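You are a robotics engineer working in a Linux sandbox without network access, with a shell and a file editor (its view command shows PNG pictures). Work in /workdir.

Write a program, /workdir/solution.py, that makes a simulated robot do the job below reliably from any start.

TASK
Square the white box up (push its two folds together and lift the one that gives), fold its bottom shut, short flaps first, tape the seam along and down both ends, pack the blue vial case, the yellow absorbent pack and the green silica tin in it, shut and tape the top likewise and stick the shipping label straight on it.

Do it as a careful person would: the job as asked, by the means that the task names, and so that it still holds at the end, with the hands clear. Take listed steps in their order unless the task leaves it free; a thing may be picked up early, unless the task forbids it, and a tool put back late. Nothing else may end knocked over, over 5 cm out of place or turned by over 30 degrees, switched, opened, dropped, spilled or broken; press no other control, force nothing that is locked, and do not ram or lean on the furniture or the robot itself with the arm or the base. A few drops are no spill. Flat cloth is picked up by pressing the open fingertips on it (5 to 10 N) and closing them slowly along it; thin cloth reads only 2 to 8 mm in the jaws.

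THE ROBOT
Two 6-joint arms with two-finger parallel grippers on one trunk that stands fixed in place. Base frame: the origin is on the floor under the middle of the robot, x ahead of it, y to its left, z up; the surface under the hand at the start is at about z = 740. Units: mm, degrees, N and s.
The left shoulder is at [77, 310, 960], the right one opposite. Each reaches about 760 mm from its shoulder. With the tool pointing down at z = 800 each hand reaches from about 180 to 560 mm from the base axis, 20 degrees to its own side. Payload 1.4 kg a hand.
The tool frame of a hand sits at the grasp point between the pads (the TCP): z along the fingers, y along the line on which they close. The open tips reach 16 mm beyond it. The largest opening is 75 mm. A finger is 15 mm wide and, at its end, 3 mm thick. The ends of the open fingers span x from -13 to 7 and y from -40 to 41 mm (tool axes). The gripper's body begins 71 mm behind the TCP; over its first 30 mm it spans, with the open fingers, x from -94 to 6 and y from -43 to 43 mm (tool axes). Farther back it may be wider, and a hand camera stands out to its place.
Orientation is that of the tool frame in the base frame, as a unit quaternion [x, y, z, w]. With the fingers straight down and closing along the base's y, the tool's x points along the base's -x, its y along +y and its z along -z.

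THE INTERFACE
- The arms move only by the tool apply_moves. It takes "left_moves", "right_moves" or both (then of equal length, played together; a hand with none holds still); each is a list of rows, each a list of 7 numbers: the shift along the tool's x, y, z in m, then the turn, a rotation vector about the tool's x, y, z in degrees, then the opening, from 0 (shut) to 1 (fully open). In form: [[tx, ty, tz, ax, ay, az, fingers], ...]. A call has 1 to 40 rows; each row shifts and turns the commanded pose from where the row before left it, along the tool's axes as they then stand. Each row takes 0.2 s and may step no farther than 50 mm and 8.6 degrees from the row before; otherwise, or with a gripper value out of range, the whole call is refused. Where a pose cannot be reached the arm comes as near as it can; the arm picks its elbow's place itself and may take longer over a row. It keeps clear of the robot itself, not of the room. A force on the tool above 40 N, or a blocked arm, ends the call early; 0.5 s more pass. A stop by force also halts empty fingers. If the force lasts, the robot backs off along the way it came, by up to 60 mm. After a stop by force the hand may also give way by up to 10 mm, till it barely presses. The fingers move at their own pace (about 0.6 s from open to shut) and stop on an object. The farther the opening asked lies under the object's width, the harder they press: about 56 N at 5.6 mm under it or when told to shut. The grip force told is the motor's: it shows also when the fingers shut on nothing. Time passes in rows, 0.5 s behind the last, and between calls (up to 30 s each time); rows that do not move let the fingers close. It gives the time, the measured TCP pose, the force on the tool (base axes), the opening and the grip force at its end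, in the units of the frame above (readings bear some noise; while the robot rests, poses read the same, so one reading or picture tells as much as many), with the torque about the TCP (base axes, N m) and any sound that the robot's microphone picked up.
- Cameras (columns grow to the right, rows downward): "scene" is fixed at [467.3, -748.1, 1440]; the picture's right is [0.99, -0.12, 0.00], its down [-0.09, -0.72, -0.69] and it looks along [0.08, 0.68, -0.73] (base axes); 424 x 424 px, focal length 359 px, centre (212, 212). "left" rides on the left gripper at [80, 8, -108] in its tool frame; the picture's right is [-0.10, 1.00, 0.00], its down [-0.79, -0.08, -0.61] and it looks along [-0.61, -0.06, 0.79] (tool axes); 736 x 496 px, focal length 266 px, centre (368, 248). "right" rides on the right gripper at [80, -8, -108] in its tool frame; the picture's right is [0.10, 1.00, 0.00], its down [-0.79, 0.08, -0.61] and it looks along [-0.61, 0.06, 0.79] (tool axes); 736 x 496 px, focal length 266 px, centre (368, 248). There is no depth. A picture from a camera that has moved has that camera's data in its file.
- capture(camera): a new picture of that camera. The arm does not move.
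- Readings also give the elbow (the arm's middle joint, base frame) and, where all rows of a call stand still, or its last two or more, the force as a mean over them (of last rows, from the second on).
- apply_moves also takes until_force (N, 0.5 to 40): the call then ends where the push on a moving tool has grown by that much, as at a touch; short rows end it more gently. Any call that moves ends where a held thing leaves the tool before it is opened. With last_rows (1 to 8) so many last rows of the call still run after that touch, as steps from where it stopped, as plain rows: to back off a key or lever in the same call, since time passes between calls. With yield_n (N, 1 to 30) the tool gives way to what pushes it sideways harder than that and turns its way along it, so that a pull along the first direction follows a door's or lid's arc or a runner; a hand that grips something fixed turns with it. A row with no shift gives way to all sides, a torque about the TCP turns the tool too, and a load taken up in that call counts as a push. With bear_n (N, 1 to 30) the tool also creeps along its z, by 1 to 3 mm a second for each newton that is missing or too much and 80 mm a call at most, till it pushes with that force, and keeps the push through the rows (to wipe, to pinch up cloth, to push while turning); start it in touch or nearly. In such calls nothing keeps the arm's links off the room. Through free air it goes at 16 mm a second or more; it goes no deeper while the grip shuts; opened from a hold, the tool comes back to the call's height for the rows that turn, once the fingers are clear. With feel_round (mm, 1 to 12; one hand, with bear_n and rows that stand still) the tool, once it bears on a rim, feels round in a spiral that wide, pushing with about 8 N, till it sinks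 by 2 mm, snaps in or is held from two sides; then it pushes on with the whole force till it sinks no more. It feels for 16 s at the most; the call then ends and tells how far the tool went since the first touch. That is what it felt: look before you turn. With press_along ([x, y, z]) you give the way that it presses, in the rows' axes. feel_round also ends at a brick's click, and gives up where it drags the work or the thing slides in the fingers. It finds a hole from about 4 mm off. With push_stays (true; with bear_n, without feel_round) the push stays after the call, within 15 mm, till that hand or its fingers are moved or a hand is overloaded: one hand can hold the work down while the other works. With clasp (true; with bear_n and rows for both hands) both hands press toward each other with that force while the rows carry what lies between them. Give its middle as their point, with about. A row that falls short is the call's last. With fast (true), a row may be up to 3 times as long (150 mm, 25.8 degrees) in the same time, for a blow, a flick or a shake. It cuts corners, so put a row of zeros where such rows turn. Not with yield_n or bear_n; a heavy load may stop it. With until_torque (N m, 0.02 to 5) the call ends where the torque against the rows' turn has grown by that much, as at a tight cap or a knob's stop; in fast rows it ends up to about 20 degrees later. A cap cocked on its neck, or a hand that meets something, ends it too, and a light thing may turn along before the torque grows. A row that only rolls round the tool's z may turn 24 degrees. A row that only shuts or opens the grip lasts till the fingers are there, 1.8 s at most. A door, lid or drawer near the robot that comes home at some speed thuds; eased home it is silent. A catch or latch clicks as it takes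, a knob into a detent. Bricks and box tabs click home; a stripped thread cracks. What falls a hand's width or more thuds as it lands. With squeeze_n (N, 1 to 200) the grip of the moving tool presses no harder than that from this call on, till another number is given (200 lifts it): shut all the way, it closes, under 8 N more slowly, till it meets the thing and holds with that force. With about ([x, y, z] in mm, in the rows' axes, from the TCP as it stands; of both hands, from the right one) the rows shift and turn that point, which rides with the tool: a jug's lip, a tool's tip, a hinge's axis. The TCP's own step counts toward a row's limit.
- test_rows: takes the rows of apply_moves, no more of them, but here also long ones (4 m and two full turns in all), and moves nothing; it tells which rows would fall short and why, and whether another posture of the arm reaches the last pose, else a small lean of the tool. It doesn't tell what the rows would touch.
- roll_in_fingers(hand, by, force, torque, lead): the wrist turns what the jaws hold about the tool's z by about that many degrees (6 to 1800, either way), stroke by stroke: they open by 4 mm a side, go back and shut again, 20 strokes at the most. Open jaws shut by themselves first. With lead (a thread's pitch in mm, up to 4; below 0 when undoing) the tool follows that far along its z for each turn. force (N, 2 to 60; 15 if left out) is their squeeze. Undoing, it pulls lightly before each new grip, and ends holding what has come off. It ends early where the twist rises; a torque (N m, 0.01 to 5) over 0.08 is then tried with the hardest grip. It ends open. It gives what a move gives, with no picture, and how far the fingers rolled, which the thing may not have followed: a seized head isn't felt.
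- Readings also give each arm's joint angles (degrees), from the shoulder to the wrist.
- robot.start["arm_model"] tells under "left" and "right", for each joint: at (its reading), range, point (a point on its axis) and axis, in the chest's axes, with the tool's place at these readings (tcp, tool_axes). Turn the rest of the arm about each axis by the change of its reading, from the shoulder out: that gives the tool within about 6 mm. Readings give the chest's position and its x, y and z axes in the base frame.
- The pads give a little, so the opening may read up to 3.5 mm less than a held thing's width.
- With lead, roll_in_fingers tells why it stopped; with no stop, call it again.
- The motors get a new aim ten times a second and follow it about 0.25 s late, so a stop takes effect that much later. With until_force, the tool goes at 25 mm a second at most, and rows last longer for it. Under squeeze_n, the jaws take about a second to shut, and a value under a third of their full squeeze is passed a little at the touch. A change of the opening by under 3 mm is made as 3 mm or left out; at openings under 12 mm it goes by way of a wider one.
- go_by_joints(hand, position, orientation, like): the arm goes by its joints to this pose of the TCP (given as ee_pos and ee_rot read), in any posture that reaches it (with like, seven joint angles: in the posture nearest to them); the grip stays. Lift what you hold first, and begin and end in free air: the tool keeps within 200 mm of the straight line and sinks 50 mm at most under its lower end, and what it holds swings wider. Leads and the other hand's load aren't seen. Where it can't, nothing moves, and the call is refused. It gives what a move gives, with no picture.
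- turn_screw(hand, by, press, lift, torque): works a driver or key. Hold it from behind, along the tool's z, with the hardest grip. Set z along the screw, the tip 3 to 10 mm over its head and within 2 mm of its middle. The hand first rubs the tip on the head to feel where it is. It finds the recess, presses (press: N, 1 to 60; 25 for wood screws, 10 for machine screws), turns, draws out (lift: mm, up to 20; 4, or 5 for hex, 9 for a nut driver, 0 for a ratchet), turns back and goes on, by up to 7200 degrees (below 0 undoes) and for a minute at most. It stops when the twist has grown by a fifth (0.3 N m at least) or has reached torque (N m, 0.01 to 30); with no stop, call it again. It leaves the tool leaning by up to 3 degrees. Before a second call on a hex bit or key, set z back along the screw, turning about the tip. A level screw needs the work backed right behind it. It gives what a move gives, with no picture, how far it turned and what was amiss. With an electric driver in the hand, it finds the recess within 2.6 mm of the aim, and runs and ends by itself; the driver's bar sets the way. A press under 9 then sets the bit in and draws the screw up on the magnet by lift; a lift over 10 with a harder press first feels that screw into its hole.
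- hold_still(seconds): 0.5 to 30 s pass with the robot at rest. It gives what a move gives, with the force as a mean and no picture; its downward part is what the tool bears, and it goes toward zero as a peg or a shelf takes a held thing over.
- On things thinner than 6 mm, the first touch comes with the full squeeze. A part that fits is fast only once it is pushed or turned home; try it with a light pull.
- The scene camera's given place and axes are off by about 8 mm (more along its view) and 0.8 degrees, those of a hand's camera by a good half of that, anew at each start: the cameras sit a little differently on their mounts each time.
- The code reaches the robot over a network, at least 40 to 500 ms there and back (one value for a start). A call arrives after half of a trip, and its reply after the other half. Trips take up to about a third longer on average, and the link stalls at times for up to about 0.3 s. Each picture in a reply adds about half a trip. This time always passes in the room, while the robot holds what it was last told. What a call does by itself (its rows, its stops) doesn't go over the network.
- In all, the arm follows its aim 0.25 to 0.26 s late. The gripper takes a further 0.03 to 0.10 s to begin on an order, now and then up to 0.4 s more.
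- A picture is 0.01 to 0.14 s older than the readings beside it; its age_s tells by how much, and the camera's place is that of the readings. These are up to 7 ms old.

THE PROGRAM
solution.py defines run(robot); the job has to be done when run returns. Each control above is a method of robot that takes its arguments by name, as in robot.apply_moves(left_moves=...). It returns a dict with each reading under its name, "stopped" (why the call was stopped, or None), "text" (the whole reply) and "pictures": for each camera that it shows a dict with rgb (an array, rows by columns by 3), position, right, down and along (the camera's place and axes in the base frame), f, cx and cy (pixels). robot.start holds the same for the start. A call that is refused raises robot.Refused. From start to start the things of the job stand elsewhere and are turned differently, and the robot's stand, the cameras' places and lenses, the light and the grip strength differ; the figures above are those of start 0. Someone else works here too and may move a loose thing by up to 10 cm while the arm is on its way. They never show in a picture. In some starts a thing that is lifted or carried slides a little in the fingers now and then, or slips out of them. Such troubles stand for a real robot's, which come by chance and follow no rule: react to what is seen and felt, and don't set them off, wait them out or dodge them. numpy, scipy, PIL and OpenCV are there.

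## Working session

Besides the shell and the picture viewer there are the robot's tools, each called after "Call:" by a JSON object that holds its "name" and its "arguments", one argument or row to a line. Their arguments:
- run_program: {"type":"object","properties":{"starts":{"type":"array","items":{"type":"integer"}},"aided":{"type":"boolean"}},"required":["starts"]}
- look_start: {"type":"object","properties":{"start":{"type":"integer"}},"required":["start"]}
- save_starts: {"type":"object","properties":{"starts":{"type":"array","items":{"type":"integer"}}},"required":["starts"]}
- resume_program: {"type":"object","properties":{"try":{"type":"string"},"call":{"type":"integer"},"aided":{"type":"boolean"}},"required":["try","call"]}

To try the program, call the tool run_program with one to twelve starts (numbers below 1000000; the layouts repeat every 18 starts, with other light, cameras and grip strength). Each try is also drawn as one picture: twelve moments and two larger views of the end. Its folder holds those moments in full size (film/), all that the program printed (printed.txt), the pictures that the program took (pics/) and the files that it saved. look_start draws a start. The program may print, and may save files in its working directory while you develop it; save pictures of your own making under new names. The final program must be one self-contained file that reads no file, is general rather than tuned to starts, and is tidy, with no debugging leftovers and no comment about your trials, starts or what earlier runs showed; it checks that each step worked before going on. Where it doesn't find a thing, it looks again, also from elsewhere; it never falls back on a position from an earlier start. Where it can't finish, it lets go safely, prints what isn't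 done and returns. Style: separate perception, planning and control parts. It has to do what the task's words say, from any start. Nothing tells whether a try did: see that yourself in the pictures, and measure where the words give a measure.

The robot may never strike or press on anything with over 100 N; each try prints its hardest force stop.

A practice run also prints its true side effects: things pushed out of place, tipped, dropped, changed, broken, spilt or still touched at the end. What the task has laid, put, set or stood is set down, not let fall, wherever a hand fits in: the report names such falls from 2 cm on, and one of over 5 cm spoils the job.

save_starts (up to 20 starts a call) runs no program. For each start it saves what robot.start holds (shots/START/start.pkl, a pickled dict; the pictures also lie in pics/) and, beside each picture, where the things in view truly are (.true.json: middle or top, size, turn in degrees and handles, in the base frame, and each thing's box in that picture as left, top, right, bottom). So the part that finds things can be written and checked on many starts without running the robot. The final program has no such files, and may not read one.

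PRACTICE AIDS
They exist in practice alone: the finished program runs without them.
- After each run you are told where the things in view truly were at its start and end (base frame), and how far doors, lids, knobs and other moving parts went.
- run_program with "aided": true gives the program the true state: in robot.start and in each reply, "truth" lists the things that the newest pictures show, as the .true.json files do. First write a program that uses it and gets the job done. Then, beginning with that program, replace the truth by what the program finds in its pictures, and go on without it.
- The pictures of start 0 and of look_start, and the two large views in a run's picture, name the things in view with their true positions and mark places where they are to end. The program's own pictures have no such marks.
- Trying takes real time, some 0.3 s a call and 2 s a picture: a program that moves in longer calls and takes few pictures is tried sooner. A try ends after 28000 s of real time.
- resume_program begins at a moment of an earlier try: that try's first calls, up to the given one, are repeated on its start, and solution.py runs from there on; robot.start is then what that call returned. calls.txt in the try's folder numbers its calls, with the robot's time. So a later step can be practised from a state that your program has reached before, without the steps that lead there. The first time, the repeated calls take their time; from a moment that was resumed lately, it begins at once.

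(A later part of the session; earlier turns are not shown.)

Call:
{"name": "run_program", "arguments": {
  "starts": [57,59,60,61,62,63,64,65,66,67],
  "aided": true
}}

```text
start 57: the program ran to its end; ended at 357 s after 146 calls; force stops 0; side effects: none; picture: runs/127_start57/film.png
truly, at the start (base frame, mm): white box middle [479.0, 126.0, 742.0], turned -80.0 degrees; blue vial case middle [466.0, 339.0, 759.0], turned 81.0 degrees; white box inside top [435.0, 118.0, 818.0], turned -80.0 degrees; yellow absorbent pack middle [543.0, 507.0, 755.0], turned -157.0 degrees; green silica tin middle [482.0, -202.0, 758.0], turned -80.0 degrees; shipping label middle [663.0, 347.0, 815.0], turned -121.0 degrees; white box back bottom flap middle [418.0, -37.0, 751.0], turned to 0.0 degrees (shut 90.0, open 0.0); white box front bottom flap middle [391.0, 111.0, 742.0], turned to 0.0 degrees (shut 90.0, open 0.0); white box left bottom flap middle [389.0, 146.0, 748.0], turned to 0.0 degrees (shut 90.0, open 0.0); white box right bottom flap middle [428.0, -71.0, 744.0], turned to -0.0 degrees (shut 90.0, open 0.0); white box left wall middle [473.0, 161.0, 748.0], turned to 2.0 degrees (shut 90.0, open 0.0); white box back wall middle [505.0, -21.0, 751.0], turned to 178.0 degrees (shut 90.0, open 0.0); white box left top flap middle [556.0, 176.0, 748.0], turned to 0.0 degrees (shut 90.0, open 0.0); white box right wall middle [512.0, -56.0, 744.0], turned to 2.0 degrees (shut 90.0, open 0.0); white box front top flap middle [566.0, 142.0, 742.0], turned to 0.0 degrees (shut 90.0, open 0.0); label feeder middle [685.0, 333.0, 777.0], turned -121.0 degrees
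truly, at the end (base frame, mm): white box middle [447.0, 259.0, 742.0], turned -80.0 degrees; blue vial case middle [399.0, 455.0, 759.0], turned 2.0 degrees; white box inside top [404.0, 251.0, 818.0], turned -80.0 degrees; yellow absorbent pack middle [543.0, 507.0, 755.0], turned -157.0 degrees; green silica tin middle [448.0, -423.0, 758.0], turned -79.0 degrees; shipping label middle [663.0, 347.0, 815.0], turned -121.0 degrees; white box back bottom flap middle [383.0, 117.0, 824.0], turned to 0.0 degrees (shut 90.0, open 0.0); white box left bottom flap middle [355.0, 290.0, 784.0], turned to -0.0 degrees (shut 90.0, open 0.0); white box back wall middle [471.0, 133.0, 824.0], turned to 148.6 degrees (shut 90.0, open 0.0); white box front bottom flap middle [360.0, 243.0, 742.0], turned to 0.0 degrees (shut 90.0, open 0.0); white box left wall middle [439.0, 305.0, 784.0], turned to 31.4 degrees (shut 90.0, open 0.0); white box right bottom flap middle [396.0, 72.0, 781.0], turned to -0.0 degrees (shut 90.0, open 0.0); white box right wall middle [479.0, 87.0, 781.0], turned to 31.4 degrees (shut 90.0, open 0.0); white box back top flap middle [558.0, 149.0, 824.0], turned to 0.0 degrees (shut 90.0, open 0.0); white box left top flap middle [522.0, 321.0, 784.0], turned to -0.0 degrees (shut 90.0, open 0.0); white box right top flap middle [563.0, 102.0, 781.0], turned to -0.0 degrees (shut 90.0, open 0.0)
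truly, parts that move: white box back bottom flap turns from 90 (shut) to 0 (open) degrees: 0 at the start, 0 to 0 on the way, 0 at the end; white box front bottom flap turns from 90 (shut) to 0 (open) degrees: 0 at the start, 0 to 0 on the way, 0 at the end; white box left bottom flap turns from 90 (shut) to 0 (open) degrees: 0 at the start, 0 to 0 on the way, -0 at the end; white box right bottom flap turns from 90 (shut) to 0 (open) degrees: -0 at the start, -0 to -0 on the way, -0 at the end; white box left wall turns from 90 (shut) to 0 (open) degrees: 2 at the start, 2 to 88.5 on the way, 31.4 at the end; white box back wall turns from 90 (shut) to 0 (open) degrees: 178 at the start, 91.5 to 178 on the way, 148.6 at the end; white box left top flap turns from 90 (shut) to 0 (open) degrees: 0 at the start, 0 to 0 on the way, -0 at the end; white box right wall turns from 90 (shut) to 0 (open) degrees: 2 at the start, 2 to 88.5 on the way, 31.4 at the end
[86] A try failed, as the box has sprung back too far.
[96]  FAIL opening (467,192,98) marg1@over16=59 marg2@raise9=12 arms@over16=8 xtures/0@over16=11
[96] A try failed, as there is no room to work on the box.
[106]  FAIL opening (465,193,99) marg1@over16=58 marg2@raise9=12 arms@over16=9 xtures/0@over16=11
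[106] A try failed, as there is no room to work on the box.
[116]  FAIL opening (465,193,99) marg1@over16=58 marg2@raise9=12 arms@over16=9 xtures/0@over16=11
[116] A try failed, as there is no room to work on the box.
[126]  FAIL opening (465,192,99) marg1@over16=58 marg2@raise9=11 arms@over16=8 xtures/0@over16=11
[126] A try failed, as there is no room to work on the box.
[136]  FAIL opening (465,193,99) marg1@over16=58 marg2@raise9=12 arms@over16=9 xtures/0@over16=11
[136] A try failed, as there is no room to work on the box.
[146]  FAIL opening (465,193,99) marg1@over16=58 marg2@raise9=12 arms@over16=9 xtures/0@over16=11
[146] A try failed, as there is no room to work on the box.
[146] ERR Trouble('7 tries in a row failed') ['persist:2585']

start 59: the program ran to its end; ended at 1254 s after 586 calls; force stops 0; side effects: none; picture: runs/127_start59/film.png
truly, at the start (base frame, mm): white box middle [438.0, 32.0, 742.0], turned -107.0 degrees; blue vial case middle [534.0, 458.0, 759.0], turned 82.0 degrees; white box inside top [396.0, 45.0, 818.0], turned -107.0 degrees; yellow absorbent pack middle [338.0, 268.0, 755.0], turned 180.0 degrees; green silica tin middle [335.0, -242.0, 758.0], turned -113.0 degrees; shipping label middle [591.0, 262.0, 815.0], turned -60.0 degrees; white box back bottom flap middle [310.0, -86.0, 751.0], turned to 0.0 degrees (shut 90.0, open 0.0); white box right bottom flap middle [304.0, -120.0, 744.0], turned to -0.0 degrees (shut 90.0, open 0.0); white box back wall middle [395.0, -111.0, 751.0], turned to 178.0 degrees (shut 90.0, open 0.0); white box right wall middle [385.0, -145.0, 744.0], turned to 2.0 degrees (shut 90.0, open 0.0); white box front bottom flap middle [353.0, 58.0, 742.0], turned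 to 0.0 degrees (shut 90.0, open 0.0); white box left bottom flap middle [367.0, 90.0, 748.0], turned to 0.0 degrees (shut 90.0, open 0.0); label feeder middle [614.0, 275.0, 777.0], turned -60.0 degrees; white box left wall middle [448.0, 66.0, 748.0], turned to 2.0 degrees (shut 90.0, open 0.0); white box back top flap middle [480.0, -137.0, 751.0], turned to 0.0 degrees (shut 90.0, open 0.0); white box right top flap middle [467.0, -169.0, 744.0], turned to -0.0 degrees (shut 90.0, open 0.0)
truly, at the end (base frame, mm): white box middle [547.0, -10.0, 792.0], turned -63.0 degrees; shipping label middle [448.0, -59.0, 845.0], turned -153.0 degrees; white box back top flap middle [445.0, -63.0, 843.0], turned to 90.2 degrees (shut 90.0, open 0.0); white box back wall middle [411.0, -80.0, 792.0], turned to 90.4 degrees (shut 90.0, open 0.0); white box right top flap middle [512.0, -111.0, 839.0], turned to 89.9 degrees (shut 90.0, open 0.0); white box left top flap middle [445.0, 21.0, 839.0], turned to 89.9 degrees (shut 90.0, open 0.0); white box left wall middle [428.0, 55.0, 792.0], turned to 89.6 degrees (shut 90.0, open 0.0); white box right wall middle [530.0, -145.0, 792.0], turned to 89.6 degrees (shut 90.0, open 0.0); white box front top flap middle [513.0, -27.0, 843.0], turned to 90.2 degrees (shut 90.0, open 0.0); white box back bottom flap middle [445.0, -63.0, 742.0], turned to 90.0 degrees (shut 90.0, open 0.0); red tape gun middle [563.0, -343.0, 769.0], turned 15.0 degrees; label feeder middle [614.0, 275.0, 777.0], turned -60.0 degrees
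truly, parts that move: white box back bottom flap turns from 90 (shut) to 0 (open) degrees: 0 at the start, -1.1 to 90.3 on the way, 90 at the end; white box right bottom flap turns from 90 (shut) to 0 (open) degrees: -0 at the start, -0.2 to 134.7 on the way, 89.7 at the end; white box back wall turns from 90 (shut) to 0 (open) degrees: 178 at the start, 67.3 to 178 on the way, 90.4 at the end; white box right wall turns from 90 (shut) to 0 (open) degrees: 2 at the start, 2 to 89.8 on the way, 89.6 at the end; white box front bottom flap turns from 90 (shut) to 0 (open) degrees: 0 at the start, -1.4 to 90.3 on the way, 90 at the end; white box left bottom flap turns from 90 (shut) to 0 (open) degrees: 0 at the start, -0.2 to 148 on the way, 89.7 at the end; white box left wall turns from 90 (shut) to 0 (open) degrees: 2 at the start, 2 to 112.7 on the way, 89.6 at the end; white box back top flap turns from 90 (shut) to 0 (open) degrees: 0 at the start, 0 to 90.3 on the way, 90.2 at the end
[586] END cpu 173

start 60: the program ran to its end; ended at 1510 s after 572 calls; force stops 0; side effects: none; picture: runs/127_start60/film.png
truly, at the start (base frame, mm): blue vial case middle [594.0, 175.0, 759.0], turned -166.0 degrees; white box inside top [400.0, 25.0, 818.0], turned -90.0 degrees; yellow absorbent pack middle [339.0, 218.0, 755.0], turned 116.0 degrees; green silica tin middle [350.0, -315.0, 758.0], turned -90.0 degrees; shipping label middle [565.0, 290.0, 815.0], turned -90.0 degrees; white box left bottom flap middle [360.0, 60.0, 748.0], turned to 0.0 degrees (shut 90.0, open 0.0); white box back bottom flap middle [356.0, -125.0, 751.0], turned to 0.0 degrees (shut 90.0, open 0.0); white box front bottom flap middle [356.0, 25.0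, 742.0], turned to 0.0 degrees (shut 90.0, open 0.0); white box right bottom flap middle [360.0, -160.0, 744.0], turned to -0.0 degrees (shut 90.0, open 0.0); white box left wall middle [445.0, 60.0, 748.0], turned to 2.0 degrees (shut 90.0, open 0.0); white box back wall middle [445.0, -125.0, 751.0], turned to 178.0 degrees (shut 90.0, open 0.0); white box right wall middle [445.0, -160.0, 744.0], turned to 2.0 degrees (shut 90.0, open 0.0); white box left top flap middle [530.0, 60.0, 748.0], turned to 0.0 degrees (shut 90.0, open 0.0); white box front top flap middle [534.0, 25.0, 742.0], turned to 0.0 degrees (shut 90.0, open 0.0); white box back top flap middle [534.0, -125.0, 751.0], turned to 0.0 degrees (shut 90.0, open 0.0); label feeder middle [591.0, 290.0, 777.0], turned -90.0 degrees
truly, at the end (base frame, mm): white box middle [550.0, -110.0, 792.0], turned -45.0 degrees; shipping label middle [482.0, -190.0, 845.0], turned -135.0 degrees; white box back top flap middle [469.0, -192.0, 843.0], turned to 90.3 degrees (shut 90.0, open 0.0); white box left top flap middle [444.0, -112.0, 839.0], turned to 90.0 degrees (shut 90.0, open 0.0); white box back wall middle [442.0, -219.0, 792.0], turned to 90.7 degrees (shut 90.0, open 0.0); white box left wall middle [417.0, -85.0, 792.0], turned to 89.3 degrees (shut 90.0, open 0.0); white box front top flap middle [523.0, -137.0, 843.0], turned to 90.3 degrees (shut 90.0, open 0.0); white box right top flap middle [548.0, -217.0, 839.0], turned to 90.0 degrees (shut 90.0, open 0.0); white box back bottom flap middle [469.0, -192.0, 742.0], turned to 90.0 degrees (shut 90.0, open 0.0); white box right wall middle [575.0, -244.0, 792.0], turned to 89.3 degrees (shut 90.0, open 0.0); red tape gun middle [482.0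, -394.0, 769.0], turned 10.0 degrees; label feeder middle [591.0, 290.0, 777.0], turned -90.0 degrees
truly, parts that move: white box left bottom flap turns from 90 (shut) to 0 (open) degrees: 0 at the start, 0 to 151.6 on the way, 89.7 at the end; white box back bottom flap turns from 90 (shut) to 0 (open) degrees: 0 at the start, -1.4 to 90.3 on the way, 90 at the end; white box front bottom flap turns from 90 (shut) to 0 (open) degrees: 0 at the start, -1.5 to 90.3 on the way, 90 at the end; white box right bottom flap turns from 90 (shut) to 0 (open) degrees: -0 at the start, -0 to 131.5 on the way, 89.7 at the end; white box left wall turns from 90 (shut) to 0 (open) degrees: 2 at the start, 2 to 112.3 on the way, 89.3 at the end; white box back wall turns from 90 (shut) to 0 (open) degrees: 178 at the start, 67.7 to 178 on the way, 90.7 at the end; white box right wall turns from 90 (shut) to 0 (open) degrees: 2 at the start, 2 to 91.1 on the way, 89.3 at the end; white box left top flap turns from 90 (shut) to 0 (open) degrees: 0 at the start, -1.1 to 153 on the way, 90 at the end
[572] END cpu 169

start 61: the program ran to its end; ended at 1357 s after 592 calls; force stops 0; side effects: none; picture: runs/127_start61/film.png
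truly, at the start (base frame, mm): blue vial case middle [489.0, 252.0, 759.0], turned 105.0 degrees; white box inside top [446.0, 53.0, 818.0], turned -109.0 degrees; yellow absorbent pack middle [377.0, 250.0, 755.0], turned -12.0 degrees; green silica tin middle [418.0, -256.0, 758.0], turned -96.0 degrees; shipping label middle [611.0, 263.0, 815.0], turned -80.0 degrees; white box left bottom flap middle [420.0, 99.0, 748.0], turned to 0.0 degrees (shut 90.0, open 0.0); white box front bottom flap middle [405.0, 67.0, 742.0], turned to 0.0 degrees (shut 90.0, open 0.0); white box back bottom flap middle [356.0, -75.0, 751.0], turned to 0.0 degrees (shut 90.0, open 0.0); white box right bottom flap middle [348.0, -109.0, 744.0], turned to -0.0 degrees (shut 90.0, open 0.0); white box left wall middle [500.0, 71.0, 748.0], turned to 2.0 degrees (shut 90.0, open 0.0); white box back wall middle [440.0, -104.0, 751.0], turned to 178.0 degrees (shut 90.0, open 0.0); white box right wall middle [428.0, -137.0, 744.0], turned to 2.0 degrees (shut 90.0, open 0.0); label feeder middle [636.0, 268.0, 777.0], turned -80.0 degrees; white box left top flap middle [580.0, 44.0, 748.0], turned to 0.0 degrees (shut 90.0, open 0.0); white box front top flap middle [573.0, 9.0, 742.0], turned to 0.0 degrees (shut 90.0, open 0.0); white box back top flap middle [524.0, -133.0, 751.0], turned to 0.0 degrees (shut 90.0, open 0.0)
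truly, at the end (base frame, mm): white box middle [543.0, -10.0, 792.0], turned -64.0 degrees; shipping label middle [442.0, -58.0, 845.0], turned -152.0 degrees; white box back top flap middle [441.0, -64.0, 843.0], turned to 90.2 degrees (shut 90.0, open 0.0); white box back wall middle [407.0, -81.0, 792.0], turned to 91.3 degrees (shut 90.0, open 0.0); white box right top flap middle [507.0, -112.0, 839.0], turned to 89.9 degrees (shut 90.0, open 0.0); white box left wall middle [426.0, 55.0, 792.0], turned to 88.7 degrees (shut 90.0, open 0.0); white box left top flap middle [444.0, 21.0, 839.0], turned to 89.9 degrees (shut 90.0, open 0.0); white box right wall middle [524.0, -146.0, 792.0], turned to 88.7 degrees (shut 90.0, open 0.0); white box front top flap middle [509.0, -27.0, 843.0], turned to 90.2 degrees (shut 90.0, open 0.0); white box back bottom flap middle [441.0, -64.0, 742.0], turned to 90.0 degrees (shut 90.0, open 0.0); red tape gun middle [558.0, -358.0, 769.0], turned 0.0 degrees; label feeder middle [636.0, 268.0, 777.0], turned -80.0 degrees
truly, parts that move: white box left bottom flap turns from 90 (shut) to 0 (open) degrees: 0 at the start, -0.6 to 153.8 on the way, 89.7 at the end; white box front bottom flap turns from 90 (shut) to 0 (open) degrees: 0 at the start, 0 to 90.3 on the way, 90 at the end; white box back bottom flap turns from 90 (shut) to 0 (open) degrees: 0 at the start, -1.3 to 90.3 on the way, 90 at the end; white box right bottom flap turns from 90 (shut) to 0 (open) degrees: -0 at the start, -0.4 to 135.1 on the way, 89.7 at the end; white box left wall turns from 90 (shut) to 0 (open) degrees: 2 at the start, 2 to 113.2 on the way, 88.7 at the end; white box back wall turns from 90 (shut) to 0 (open) degrees: 178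 at the start, 66.8 to 178 on the way, 91.3 at the end; white box right wall turns from 90 (shut) to 0 (open) degrees: 2 at the start, 2 to 113.2 on the way, 88.7 at the end; white box left top flap turns from 90 (shut) to 0 (open) degrees: 0 at the start, -1.4 to 150.9 on the way, 89.9 at the end
[592] END cpu 200

start 62: the program ran to its end; ended at 1323 s after 614 calls; force stops 0; side effects: none; picture: runs/127_start62/film.png
truly, at the start (base frame, mm): white box middle [464.0, -11.0, 742.0], turned -112.0 degrees; blue vial case middle [363.0, 235.0, 759.0], turned -110.0 degrees; white box inside top [422.0, 5.0, 818.0], turned -112.0 degrees; yellow absorbent pack middle [465.0, 426.0, 755.0], turned -24.0 degrees; green silica tin middle [313.0, -290.0, 758.0], turned -86.0 degrees; shipping label middle [485.0, 254.0, 815.0], turned -72.0 degrees; white box back bottom flap middle [325.0, -118.0, 751.0], turned to 0.0 degrees (shut 90.0, open 0.0); white box right bottom flap middle [316.0, -152.0, 744.0], turned to -0.0 degrees (shut 90.0, open 0.0); white box back wall middle [408.0, -151.0, 751.0], turned to 178.0 degrees (shut 90.0, open 0.0); white box right wall middle [395.0, -183.0, 744.0], turned to 2.0 degrees (shut 90.0, open 0.0); white box front bottom flap middle [381.0, 22.0, 742.0], turned to 0.0 degrees (shut 90.0, open 0.0); label feeder middle [510.0, 262.0, 777.0], turned -72.0 degrees; white box left bottom flap middle [398.0, 53.0, 748.0], turned to 0.0 degrees (shut 90.0, open 0.0); white box left wall middle [477.0, 21.0, 748.0], turned to 2.0 degrees (shut 90.0, open 0.0); white box back top flap middle [490.0, -184.0, 751.0], turned to 0.0 degrees (shut 90.0, open 0.0); white box right top flap middle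 [474.0, -215.0, 744.0], turned to -0.0 degrees (shut 90.0, open 0.0)
truly, at the end (base frame, mm): white box middle [546.0, -135.0, 792.0], turned -46.0 degrees; shipping label middle [471.0, -213.0, 845.0], turned -137.0 degrees; white box back top flap middle [463.0, -215.0, 843.0], turned to 90.3 degrees (shut 90.0, open 0.0); white box left top flap middle [440.0, -134.0, 839.0], turned to 90.0 degrees (shut 90.0, open 0.0); white box back wall middle [435.0, -241.0, 792.0], turned to 90.3 degrees (shut 90.0, open 0.0); white box left wall middle [414.0, -107.0, 792.0], turned to 89.7 degrees (shut 90.0, open 0.0); white box front top flap middle [519.0, -161.0, 843.0], turned to 90.3 degrees (shut 90.0, open 0.0); white box right top flap middle [541.0, -241.0, 839.0], turned to 90.0 degrees (shut 90.0, open 0.0); label feeder middle [510.0, 262.0, 777.0], turned -72.0 degrees; white box right wall middle [568.0, -269.0, 792.0], turned to 89.7 degrees (shut 90.0, open 0.0); red tape gun middle [559.0, -413.0, 769.0], turned -7.0 degrees
truly, parts that move: white box back bottom flap turns from 90 (shut) to 0 (open) degrees: 0 at the start, -1.5 to 90.3 on the way, 90 at the end; white box right bottom flap turns from 90 (shut) to 0 (open) degrees: -0 at the start, -0 to 133.6 on the way, 89.7 at the end; white box back wall turns from 90 (shut) to 0 (open) degrees: 178 at the start, 66.8 to 178 on the way, 90.3 at the end; white box right wall turns from 90 (shut) to 0 (open) degrees: 2 at the start, 2 to 113.2 on the way, 89.7 at the end; white box front bottom flap turns from 90 (shut) to 0 (open) degrees: 0 at the start, -1.5 to 90.3 on the way, 90 at the end; white box left bottom flap turns from 90 (shut) to 0 (open) degrees: 0 at the start, 0 to 151.1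 on the way, 89.7 at the end; white box left wall turns from 90 (shut) to 0 (open) degrees: 2 at the start, 2 to 113.2 on the way, 89.7 at the end; white box back top flap turns from 90 (shut) to 0 (open) degrees: 0 at the start, 0 to 90.3 on the way, 90.3 at the end
[499] A try failed, as the tape gun has slid in the fingers.
[614] END cpu 190

start 63: the program ran to its end; ended at 1259 s after 610 calls; force stops 0; side effects: none; picture: runs/127_start63/film.png
truly, at the start (base frame, mm): white box middle [469.0, -30.0, 742.0], turned -100.0 degrees; blue vial case middle [522.0, 163.0, 759.0], turned -77.0 degrees; white box inside top [425.0, -23.0, 818.0], turned -100.0 degrees; yellow absorbent pack middle [420.0, 164.0, 755.0], turned -8.0 degrees; green silica tin middle [500.0, -321.0, 758.0], turned -121.0 degrees; shipping label middle [586.0, 293.0, 815.0], turned -76.0 degrees; white box right bottom flap middle [354.0, -198.0, 744.0], turned to -0.0 degrees (shut 90.0, open 0.0); white box right wall middle [438.0, -213.0, 744.0], turned to 2.0 degrees (shut 90.0, open 0.0); white box back bottom flap middle [356.0, -163.0, 751.0], turned to 0.0 degrees (shut 90.0, open 0.0); red tape gun middle [564.0, -489.0, 769.0], turned 9.0 degrees; white box back wall middle [444.0, -178.0, 751.0], turned to 178.0 degrees (shut 90.0, open 0.0); white box back top flap middle [531.0, -193.0, 751.0], turned to 0.0 degrees (shut 90.0, open 0.0)
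truly, at the end (base frame, mm): white box middle [545.0, -113.0, 792.0], turned -46.0 degrees; shipping label middle [467.0, -193.0, 845.0], turned -135.0 degrees; white box back top flap middle [464.0, -195.0, 843.0], turned to 90.3 degrees (shut 90.0, open 0.0); white box left top flap middle [440.0, -114.0, 839.0], turned to 90.0 degrees (shut 90.0, open 0.0); white box back wall middle [437.0, -222.0, 792.0], turned to 91.3 degrees (shut 90.0, open 0.0); white box left wall middle [413.0, -87.0, 792.0], turned to 88.7 degrees (shut 90.0, open 0.0); white box front top flap middle [518.0, -139.0, 843.0], turned to 90.3 degrees (shut 90.0, open 0.0); white box back bottom flap middle [464.0, -195.0, 742.0], turned to 90.0 degrees (shut 90.0, open 0.0); label feeder middle [611.0, 299.0, 777.0], turned -76.0 degrees; red tape gun middle [563.0, -490.0, 769.0], turned 10.0 degrees
truly, parts that move: white box right bottom flap turns from 90 (shut) to 0 (open) degrees: -0 at the start, -1.5 to 135.5 on the way, 89.7 at the end; white box right wall turns from 90 (shut) to 0 (open) degrees: 2 at the start, 2 to 113.9 on the way, 88.7 at the end; white box back bottom flap turns from 90 (shut) to 0 (open) degrees: 0 at the start, -0.9 to 90.3 on the way, 90 at the end; white box back wall turns from 90 (shut) to 0 (open) degrees: 178 at the start, 66.1 to 178 on the way, 91.3 at the end; white box back top flap turns from 90 (shut) to 0 (open) degrees: 0 at the start, 0 to 90.3 on the way, 90.3 at the end; white box front bottom flap turns from 90 (shut) to 0 (open) degrees: 0 at the start, 0 to 90.3 on the way, 90 at the end; white box left bottom flap turns from 90 (shut) to 0 (open) degrees: 0 at the start, -1.2 to 150.5 on the way, 89.7 at the end; white box left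 wall turns from 90 (shut) to 0 (open) degrees: 2 at the start, 2 to 113.9 on the way, 88.7 at the end
[220] A try failed, as the tape gun has slid in the fingers.
[610] END cpu 182

start 64: the program ran to its end; ended at 1384 s after 620 calls; force stops 0; side effects: none; picture: runs/127_start64/film.png
truly, at the start (base frame, mm): blue vial case middle [511.0, 359.0, 759.0], turned 153.0 degrees; white box inside top [504.0, 69.0, 818.0], turned -111.0 degrees; yellow absorbent pack middle [439.0, 251.0, 755.0], turned 165.0 degrees; green silica tin middle [420.0, -279.0, 758.0], turned -77.0 degrees; shipping label middle [726.0, 295.0, 815.0], turned -93.0 degrees; white box back bottom flap middle [410.0, -56.0, 751.0], turned to 0.0 degrees (shut 90.0, open 0.0); white box right bottom flap middle [401.0, -90.0, 744.0], turned to -0.0 degrees (shut 90.0, open 0.0); white box back wall middle [493.0, -87.0, 751.0], turned to 178.0 degrees (shut 90.0, open 0.0); white box right wall middle [481.0, -120.0, 744.0], turned to 2.0 degrees (shut 90.0, open 0.0); white box front bottom flap middle [462.0, 84.0, 742.0], turned to 0.0 degrees (shut 90.0, open 0.0); white box left bottom flap middle [478.0, 116.0, 748.0], turned to 0.0 degrees (shut 90.0, open 0.0); white box right top flap middle [560.0, -150.0, 744.0], turned to -0.0 degrees (shut 90.0, open 0.0); white box back top flap middle [576.0, -119.0, 751.0], turned to 0.0 degrees (shut 90.0, open 0.0); white box left wall middle [558.0, 86.0, 748.0], turned to 2.0 degrees (shut 90.0, open 0.0); white box front top flap middle [629.0, 22.0, 742.0], turned to 0.0 degrees (shut 90.0, open 0.0); white box left top flap middle [638.0, 56.0, 748.0], turned to 0.0 degrees (shut 90.0, open 0.0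)
truly, at the end (base frame, mm): white box middle [553.0, -145.0, 792.0], turned -45.0 degrees; shipping label middle [483.0, -223.0, 845.0], turned -135.0 degrees; white box back top flap middle [472.0, -228.0, 843.0], turned to 90.3 degrees (shut 90.0, open 0.0); white box left top flap middle [447.0, -147.0, 839.0], turned to 90.0 degrees (shut 90.0, open 0.0); white box back wall middle [445.0, -255.0, 792.0], turned to 90.7 degrees (shut 90.0, open 0.0); white box left wall middle [420.0, -121.0, 792.0], turned to 89.3 degrees (shut 90.0, open 0.0); white box front top flap middle [526.0, -172.0, 843.0], turned to 90.3 degrees (shut 90.0, open 0.0); white box right top flap middle [551.0, -252.0, 839.0], turned to 90.0 degrees (shut 90.0, open 0.0); white box right wall middle [578.0, -279.0, 792.0], turned to 89.3 degrees (shut 90.0, open 0.0); red tape gun middle [639.0, -368.0, 769.0], turned -4.0 degrees
truly, parts that move: white box back bottom flap turns from 90 (shut) to 0 (open) degrees: 0 at the start, -1.5 to 90.3 on the way, 90 at the end; white box right bottom flap turns from 90 (shut) to 0 (open) degrees: -0 at the start, -0.2 to 134 on the way, 89.7 at the end; white box back wall turns from 90 (shut) to 0 (open) degrees: 178 at the start, 64.7 to 178 on the way, 90.7 at the end; white box right wall turns from 90 (shut) to 0 (open) degrees: 2 at the start, 2 to 115.3 on the way, 89.3 at the end; white box front bottom flap turns from 90 (shut) to 0 (open) degrees: 0 at the start, -1.5 to 90.3 on the way, 90 at the end; white box left bottom flap turns from 90 (shut) to 0 (open) degrees: 0 at the start, 0 to 153.4 on the way, 89.7 at the end; white box right top flap turns from 90 (shut) to 0 (open) degrees: -0 at the start, -0 to 134.3 on the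 way, 90 at the end; white box back top flap turns from 90 (shut) to 0 (open) degrees: 0 at the start, -1 to 90.3 on the way, 90.3 at the end
[620] END cpu 179

start 65: the program ran to its end; ended at 1357 s after 639 calls; force stops 0; side effects: none; picture: runs/127_start65/film.png
truly, at the start (base frame, mm): white box middle [522.0, 157.0, 742.0], turned -80.0 degrees; blue vial case middle [495.0, 439.0, 759.0], turned -166.0 degrees; white box inside top [478.0, 149.0, 818.0], turned -80.0 degrees; yellow absorbent pack middle [380.0, 366.0, 755.0], turned -58.0 degrees; green silica tin middle [520.0, -168.0, 758.0], turned -86.0 degrees; shipping label middle [627.0, 423.0, 815.0], turned -80.0 degrees; white box back bottom flap middle [462.0, -6.0, 751.0], turned to 0.0 degrees (shut 90.0, open 0.0); white box right bottom flap middle [472.0, -40.0, 744.0], turned to -0.0 degrees (shut 90.0, open 0.0); white box front bottom flap middle [435.0, 141.0, 742.0], turned to 0.0 degrees (shut 90.0, open 0.0); white box left bottom flap middle [432.0, 176.0, 748.0], turned to 0.0 degrees (shut 90.0, open 0.0); white box back wall middle [549.0, 10.0, 751.0], turned to 178.0 degrees (shut 90.0, open 0.0); white box left wall middle [516.0, 192.0, 748.0], turned to 2.0 degrees (shut 90.0, open 0.0); white box back top flap middle [637.0, 26.0, 751.0], turned to 0.0 degrees (shut 90.0, open 0.0); white box front top flap middle [610.0, 173.0, 742.0], turned to 0.0 degrees (shut 90.0, open 0.0); white box left top flap middle [599.0, 207.0, 748.0], turned to 0.0 degrees (shut 90.0, open 0.0)
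truly, at the end (base frame, mm): white box middle [541.0, -6.0, 792.0], turned -65.0 degrees; shipping label middle [436.0, -53.0, 845.0], turned -155.0 degrees; white box back top flap middle [437.0, -58.0, 843.0], turned to 90.3 degrees (shut 90.0, open 0.0); white box back wall middle [403.0, -74.0, 792.0], turned to 91.1 degrees (shut 90.0, open 0.0); white box right top flap middle [502.0, -107.0, 839.0], turned to 90.0 degrees (shut 90.0, open 0.0); white box left top flap middle [441.0, 27.0, 839.0], turned to 90.0 degrees (shut 90.0, open 0.0); white box left wall middle [424.0, 61.0, 792.0], turned to 88.9 degrees (shut 90.0, open 0.0); white box right wall middle [519.0, -142.0, 792.0], turned to 88.9 degrees (shut 90.0, open 0.0); white box front top flap middle [506.0, -23.0, 843.0], turned to 90.2 degrees (shut 90.0, open 0.0); white box back bottom flap middle [437.0, -58.0, 742.0], turned to 90.0 degrees (shut 90.0, open 0.0); red tape gun middle [558.0, -301.0, 769.0], turned 20.0 degrees
truly, parts that move: white box back bottom flap turns from 90 (shut) to 0 (open) degrees: 0 at the start, -1.4 to 90.3 on the way, 90 at the end; white box right bottom flap turns from 90 (shut) to 0 (open) degrees: -0 at the start, -0.9 to 132.7 on the way, 89.7 at the end; white box front bottom flap turns from 90 (shut) to 0 (open) degrees: 0 at the start, -0.3 to 90.3 on the way, 90 at the end; white box left bottom flap turns from 90 (shut) to 0 (open) degrees: 0 at the start, 0 to 149.2 on the way, 89.7 at the end; white box back wall turns from 90 (shut) to 0 (open) degrees: 178 at the start, 62.7 to 178 on the way, 91.1 at the end; white box left wall turns from 90 (shut) to 0 (open) degrees: 2 at the start, 2 to 117.3 on the way, 88.9 at the end; white box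 back top flap turns from 90 (shut) to 0 (open) degrees: 0 at the start, -0.2 to 90.3 on the way, 90.3 at the end; white box front top flap turns from 90 (shut) to 0 (open) degrees: 0 at the start, -5.7 to 90.3 on the way, 90.2 at the end
[502]  FAIL taking_gun (519,-416,74) marg1@ready0=17
[639] END cpu 226

start 66: the program ran to its end; ended at 1185 s after 556 calls; force stops 0; side effects: none; picture: runs/127_start66/film.png
truly, at the start (base frame, mm): white box middle [445.0, -75.0, 742.0], turned -90.0 degrees; blue vial case middle [428.0, 196.0, 759.0], turned 84.0 degrees; white box inside top [400.0, -75.0, 818.0], turned -90.0 degrees; yellow absorbent pack middle [333.0, 262.0, 755.0], turned -173.0 degrees; green silica tin middle [350.0, -415.0, 758.0], turned -90.0 degrees; shipping label middle [565.0, 190.0, 815.0], turned -90.0 degrees; white box back bottom flap middle [356.0, -225.0, 751.0], turned to 0.0 degrees (shut 90.0, open 0.0); white box front bottom flap middle [356.0, -75.0, 742.0], turned to 0.0 degrees (shut 90.0, open 0.0); white box left bottom flap middle [360.0, -40.0, 748.0], turned to 0.0 degrees (shut 90.0, open 0.0); white box right bottom flap middle [360.0, -260.0, 744.0], turned to -0.0 degrees (shut 90.0, open 0.0); white box back wall middle [445.0, -225.0, 751.0], turned to 178.0 degrees (shut 90.0, open 0.0); white box left wall middle [445.0, -40.0, 748.0], turned to 2.0 degrees (shut 90.0, open 0.0); white box back top flap middle [534.0, -225.0, 751.0], turned to 0.0 degrees (shut 90.0, open 0.0); white box front top flap middle [534.0, -75.0, 742.0], turned to 0.0 degrees (shut 90.0, open 0.0); white box left top flap middle [530.0, -40.0, 748.0], turned to 0.0 degrees (shut 90.0, open 0.0);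 label feeder middle [591.0, 190.0, 777.0], turned -90.0 degrees
truly, at the end (base frame, mm): white box middle [557.0, -129.0, 792.0], turned -45.0 degrees; shipping label middle [487.0, -203.0, 845.0], turned -136.0 degrees; white box back top flap middle [476.0, -211.0, 843.0], turned to 90.3 degrees (shut 90.0, open 0.0); white box left top flap middle [451.0, -131.0, 839.0], turned to 90.0 degrees (shut 90.0, open 0.0); white box back wall middle [449.0, -238.0, 792.0], turned to 90.7 degrees (shut 90.0, open 0.0); white box left wall middle [424.0, -104.0, 792.0], turned to 89.3 degrees (shut 90.0, open 0.0); white box front top flap middle [530.0, -156.0, 843.0], turned to 90.2 degrees (shut 90.0, open 0.0); white box right top flap middle [555.0, -236.0, 839.0], turned to 90.0 degrees (shut 90.0, open 0.0); white box right wall middle [582.0, -263.0, 792.0], turned to 89.3 degrees (shut 90.0, open 0.0); label feeder middle [591.0, 190.0, 777.0], turned -90.0 degrees; red tape gun middle [482.0, -502.0, 769.0], turned 10.0 degrees
truly, parts that move: white box back bottom flap turns from 90 (shut) to 0 (open) degrees: 0 at the start, -1.5 to 90.3 on the way, 90 at the end; white box front bottom flap turns from 90 (shut) to 0 (open) degrees: 0 at the start, -1.5 to 90.3 on the way, 90 at the end; white box left bottom flap turns from 90 (shut) to 0 (open) degrees: 0 at the start, -1 to 154.1 on the way, 89.7 at the end; white box right bottom flap turns from 90 (shut) to 0 (open) degrees: -0 at the start, -0.9 to 133.8 on the way, 89.7 at the end; white box back wall turns from 90 (shut) to 0 (open) degrees: 178 at the start, 69 to 178 on the way, 90.7 at the end; white box left wall turns from 90 (shut) to 0 (open) degrees: 2 at the start, 2 to 111 on the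 way, 89.3 at the end; white box back top flap turns from 90 (shut) to 0 (open) degrees: 0 at the start, 0 to 90.3 on the way, 90.3 at the end; white box front top flap turns from 90 (shut) to 0 (open) degrees: 0 at the start, -2.1 to 90.3 on the way, 90.2 at the end
[556] END cpu 169

start 67: the program ran to its end; ended at 1575 s after 632 calls; force stops 0; side effects: none; picture: runs/127_start67/film.png
truly, at the start (base frame, mm): white box middle [446.0, 158.0, 742.0], turned -92.0 degrees; blue vial case middle [506.0, 449.0, 759.0], turned 71.0 degrees; white box inside top [402.0, 160.0, 818.0], turned -92.0 degrees; yellow absorbent pack middle [381.0, 355.0, 755.0], turned 88.0 degrees; green silica tin middle [397.0, -228.0, 758.0], turned -85.0 degrees; shipping label middle [638.0, 315.0, 815.0], turned -94.0 degrees; white box back bottom flap middle [351.0, 12.0, 751.0], turned to 0.0 degrees (shut 90.0, open 0.0); white box back wall middle [440.0, 8.0, 751.0], turned to 178.0 degrees (shut 90.0, open 0.0); white box left bottom flap middle [363.0, 197.0, 748.0], turned to 0.0 degrees (shut 90.0, open 0.0); white box front bottom flap middle [358.0, 162.0, 742.0], turned to 0.0 degrees (shut 90.0, open 0.0); white box left wall middle [448.0, 193.0, 748.0], turned to 2.0 degrees (shut 90.0, open 0.0); white box left top flap middle [533.0, 190.0, 748.0], turned to 0.0 degrees (shut 90.0, open 0.0); white box back top flap middle [529.0, 5.0, 751.0], turned to 0.0 degrees (shut 90.0, open 0.0); white box front top flap middle [535.0, 154.0, 742.0], turned to 0.0 degrees (shut 90.0, open 0.0); label feeder middle [663.0, 313.0, 777.0], turned -94.0 degrees
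truly, at the end (base frame, mm): white box middle [546.0, -9.0, 792.0], turned -64.0 degrees; shipping label middle [449.0, -59.0, 845.0], turned -154.0 degrees; white box back top flap middle [445.0, -65.0, 843.0], turned to 90.2 degrees (shut 90.0, open 0.0); white box back wall middle [411.0, -82.0, 792.0], turned to 92.2 degrees (shut 90.0, open 0.0); white box left wall middle [428.0, 55.0, 792.0], turned to 87.8 degrees (shut 90.0, open 0.0); white box left top flap middle [447.0, 21.0, 839.0], turned to 89.9 degrees (shut 90.0, open 0.0); white box right top flap middle [510.0, -112.0, 839.0], turned to 89.9 degrees (shut 90.0, open 0.0); white box right wall middle [528.0, -145.0, 792.0], turned to 87.8 degrees (shut 90.0, open 0.0); white box front top flap middle [512.0, -26.0, 843.0], turned to 90.2 degrees (shut 90.0, open 0.0); white box back bottom flap middle [445.0, -65.0, 742.0], turned to 90.0 degrees (shut 90.0, open 0.0); red tape gun middle [581.0, -278.0, 769.0], turned 28.0 degrees; label feeder middle [664.0, 313.0, 777.0], turned -94.0 degrees
truly, parts that move: white box back bottom flap turns from 90 (shut) to 0 (open) degrees: 0 at the start, -0.8 to 90.3 on the way, 90 at the end; white box back wall turns from 90 (shut) to 0 (open) degrees: 178 at the start, 65.1 to 178 on the way, 92.2 at the end; white box left bottom flap turns from 90 (shut) to 0 (open) degrees: 0 at the start, -0.6 to 149.3 on the way, 89.7 at the end; white box front bottom flap turns from 90 (shut) to 0 (open) degrees: 0 at the start, -0.3 to 90.3 on the way, 90 at the end; white box left wall turns from 90 (shut) to 0 (open) degrees: 2 at the start, 2 to 114.9 on the way, 87.8 at the end; white box left top flap turns from 90 (shut) to 0 (open) degrees: 0 at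 the start, -1.5 to 155.2 on the way, 89.9 at the end; white box back top flap turns from 90 (shut) to 0 (open) degrees: 0 at the start, 0 to 90.3 on the way, 90.2 at the end; white box front top flap turns from 90 (shut) to 0 (open) degrees: 0 at the start, -3 to 90.3 on the way, 90.2 at the end
[632] END cpu 221
```

```bash
cd /workdir; export OMP_NUM_THREADS=1; sed -n '/== 1 /,/== r96/p' runs/127_start57/log.txt | grep -v "gun NOT" | cut -c1-170; sed -n '/^[78][0-9] /p' runs/127_start57/moves.txt | cut -c1-230; ls runs/127_start57/film | tr '\n' ' '; echo; sed -n '/== 1 /,/== 2/p' runs/126_start57/log.txt | grep -v "gun NOT" | cut -c1-170
```

```text
== 1 call 29 t=53
   square the box up
 opening  w2.9 4s ['case', ' tin'] 
 setting_aside  w0.0 0s  
  [37] ca tin NOT FOUND, guess (481,-208,1) T (482,-202,-80) z758 0s
  [43] ca tin NOT FOUND, guess (481,-208,1) T (482,-202,-80) z758 0s
  [49] l case (416,455,0) T (399,455,2) z759 0s
 opening  w2.9 1s [' tin'] 
 setting_aside  w0.0 0s  
  [53] ca tin (481,-207,1) T (482,-202,-80) z758 0s
  [57] ca tin (482,-208,1) T (482,-202,-80) z758 0s
  [69] ca tin (446,-430,1) T (448,-423,-79) z758 0s
 opening  w2.9 0s  
  [73] at box (498,48,9) T (492,52,10) 0s
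  [86] box (476,193,99) tip90 lean59 [0,0,0,0] T (459,196,100) z783 tip90 wall31  12s
A try failed, as the box has sprung back too far.
== r86 call 86 t=177
  [96] box (467,192,98) tip90 lean57 [0,0,0,0] T (459,196,100) z783 tip90 wall31  4s
 FAIL opening (467,192,98) marg1@over16=59 marg2@raise9=12 arms@over16=8 xtures/0@over16=11
A try failed, as there is no room to work on the box.
== r96 call 96 t=203
70 prepare 20r | l at [463 241 777] off [-3.2 -0.8 -0.3] 1d ask [0 0 0] push [0 0 2] F [-3 -1 1] w 0.0 | r at [532 -117 801] off [-0.1 0.5 1.1] 0d ask [0 0 0] push [0 1 -1] F [-3 0 1] w 74.5
74 prepare 1r | l at [464 241 777] off [-1.5 0. -0. ] 1d ask [0 0 0] push [0 0 1] F [-4 0 1] w 0.0 | r at [535 -118 801] off [1.2 0.7 2.1] 1d ask [0 0 0] push [0 1 -1] F [-4 0 1] w 74.5
75 lift_fold 12r | l at [467 238 743] off [-1.6 1. -0.5] 0d ask [0 0 -6] push [0 0 -6] F [0 0 8] w 0.0 | r at [530 -149 741] off [-1.5 0.2 0.8] 0d ask [0 0 -4] push [0 0 -6] F [-3 0 9] w 74.2
76 lift_fold 13r | l at [467 238 743] off [-1.7 -2.9 1. ] 0d ask [2 -10 -6] push [1 -9 -5] F [-3 8 8] w 0.0 | r at [526 -127 752] off [-0.4 6. 0.9] 1d ask [-2 10 0] push [-2 8 2] F [-2 -7 1] w 74.9
77 lift_fold 8r | l at [467 238 743] off [-2.1 -0.1 -0.6] 0d ask [0 0 -6] push [0 1 -5] F [1 2 7] w 0.0 | r at [528 -139 752] off [0.6 0.6 -1.9] 0d ask [0 0 0] push [-2 -2 4] F [-1 0 -1] w 74.5
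78 lift_fold 10r | l at [467 238 743] off [-2. -3.2 0.8] 1d ask [2 -10 -6] push [1 -8 -5] F [-1 10 7] w 0.0 | r at [526 -127 751] off [-3.5 5.4 -0.1] 1d ask [-2 10 0] push [-2 8 2] F [-2 -7 0] w 74.9
79 lift_fold 30r | l at [467 238 743] off [-1.9 -2.3 0.6] 0d ask [1 -6 -6] push [1 -5 -5] F [2 6 8] w 0.0 | r at [519 -84 850] off [-5.1 -5.2 -8.3] 2d ask [-1 6 -6] push [-2 6 0] F [5 -6 2] w 74.9
80 square_up 35r | l at [464 258 783] off [-2.9 -4.1 -2.5] 1d ask [0 0 0] push [0 4 6] F [0 -1 -1] w 0.0 | r at [502 21 894] off [-3.7 -5.5 -0.4] 2d ask [0 0 -8] push [2 3 -11] F [-3 -3 12] w 74.2
81 square_up 16r | l at [319 222 984] off [-3.4 -1.1 -1.3] 0d ask [0 0 0] push [0 0 0] F [0 1 1] w 74.9
83 square_up 55r | r at [505 5 933] off [-0. -0.5 -0.5] 0d ask [0 0 0] push [0 0 0] F [-5 -2 -2] w 74.5
89 withdraw 2r | l at [316 221 982] off [0. 0. 0.] 0d ask [0 0 0] push [0 0 0] F [0 0 -1] w 74.9
00_0s.png 01_20s.png 02_53s.png 03_78s.png 04_93s.png 05_108s.png 06_132s.png 07_173s.png 08_204s.png 09_252s.png 10_314s.png 11_357s.png 
== 1 call 29 t=52
   square the box up
 opening  w2.9 4s ['case', ' tin'] 
 setting_aside  w0.0 0s  
  [37] ca tin NOT FOUND, guess (482,-207,0) T (482,-202,-80) z758 0s
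  [43] ca tin NOT FOUND, guess (482,-207,0) T (482,-202,-80) z758 0s
  [49] l case (414,455,-1) T (401,454,0) z759 0s
 opening  w2.9 1s [' tin'] 
 setting_aside  w0.0 0s  
  [53] ca tin (458,-268,3) T (458,-263,-79) z758 0s
 setting_aside  w0.0 0s  
  [57] ca tin (459,-267,3) T (458,-263,-79) z758 0s
  [61] ca tin (459,-267,3) T (458,-263,-79) z758 0s
  [73] ca tin (444,-431,3) T (446,-425,-79) z758 0s
 opening  w2.9 0s  
  [77] at box (498,49,9) T (492,52,10) 0s
  [88] box (490,105,100) tip90 lean7 [0,0,0,0] T (484,107,101) z818 tip90 wall82  3s
== 2 call 88 t=171
```

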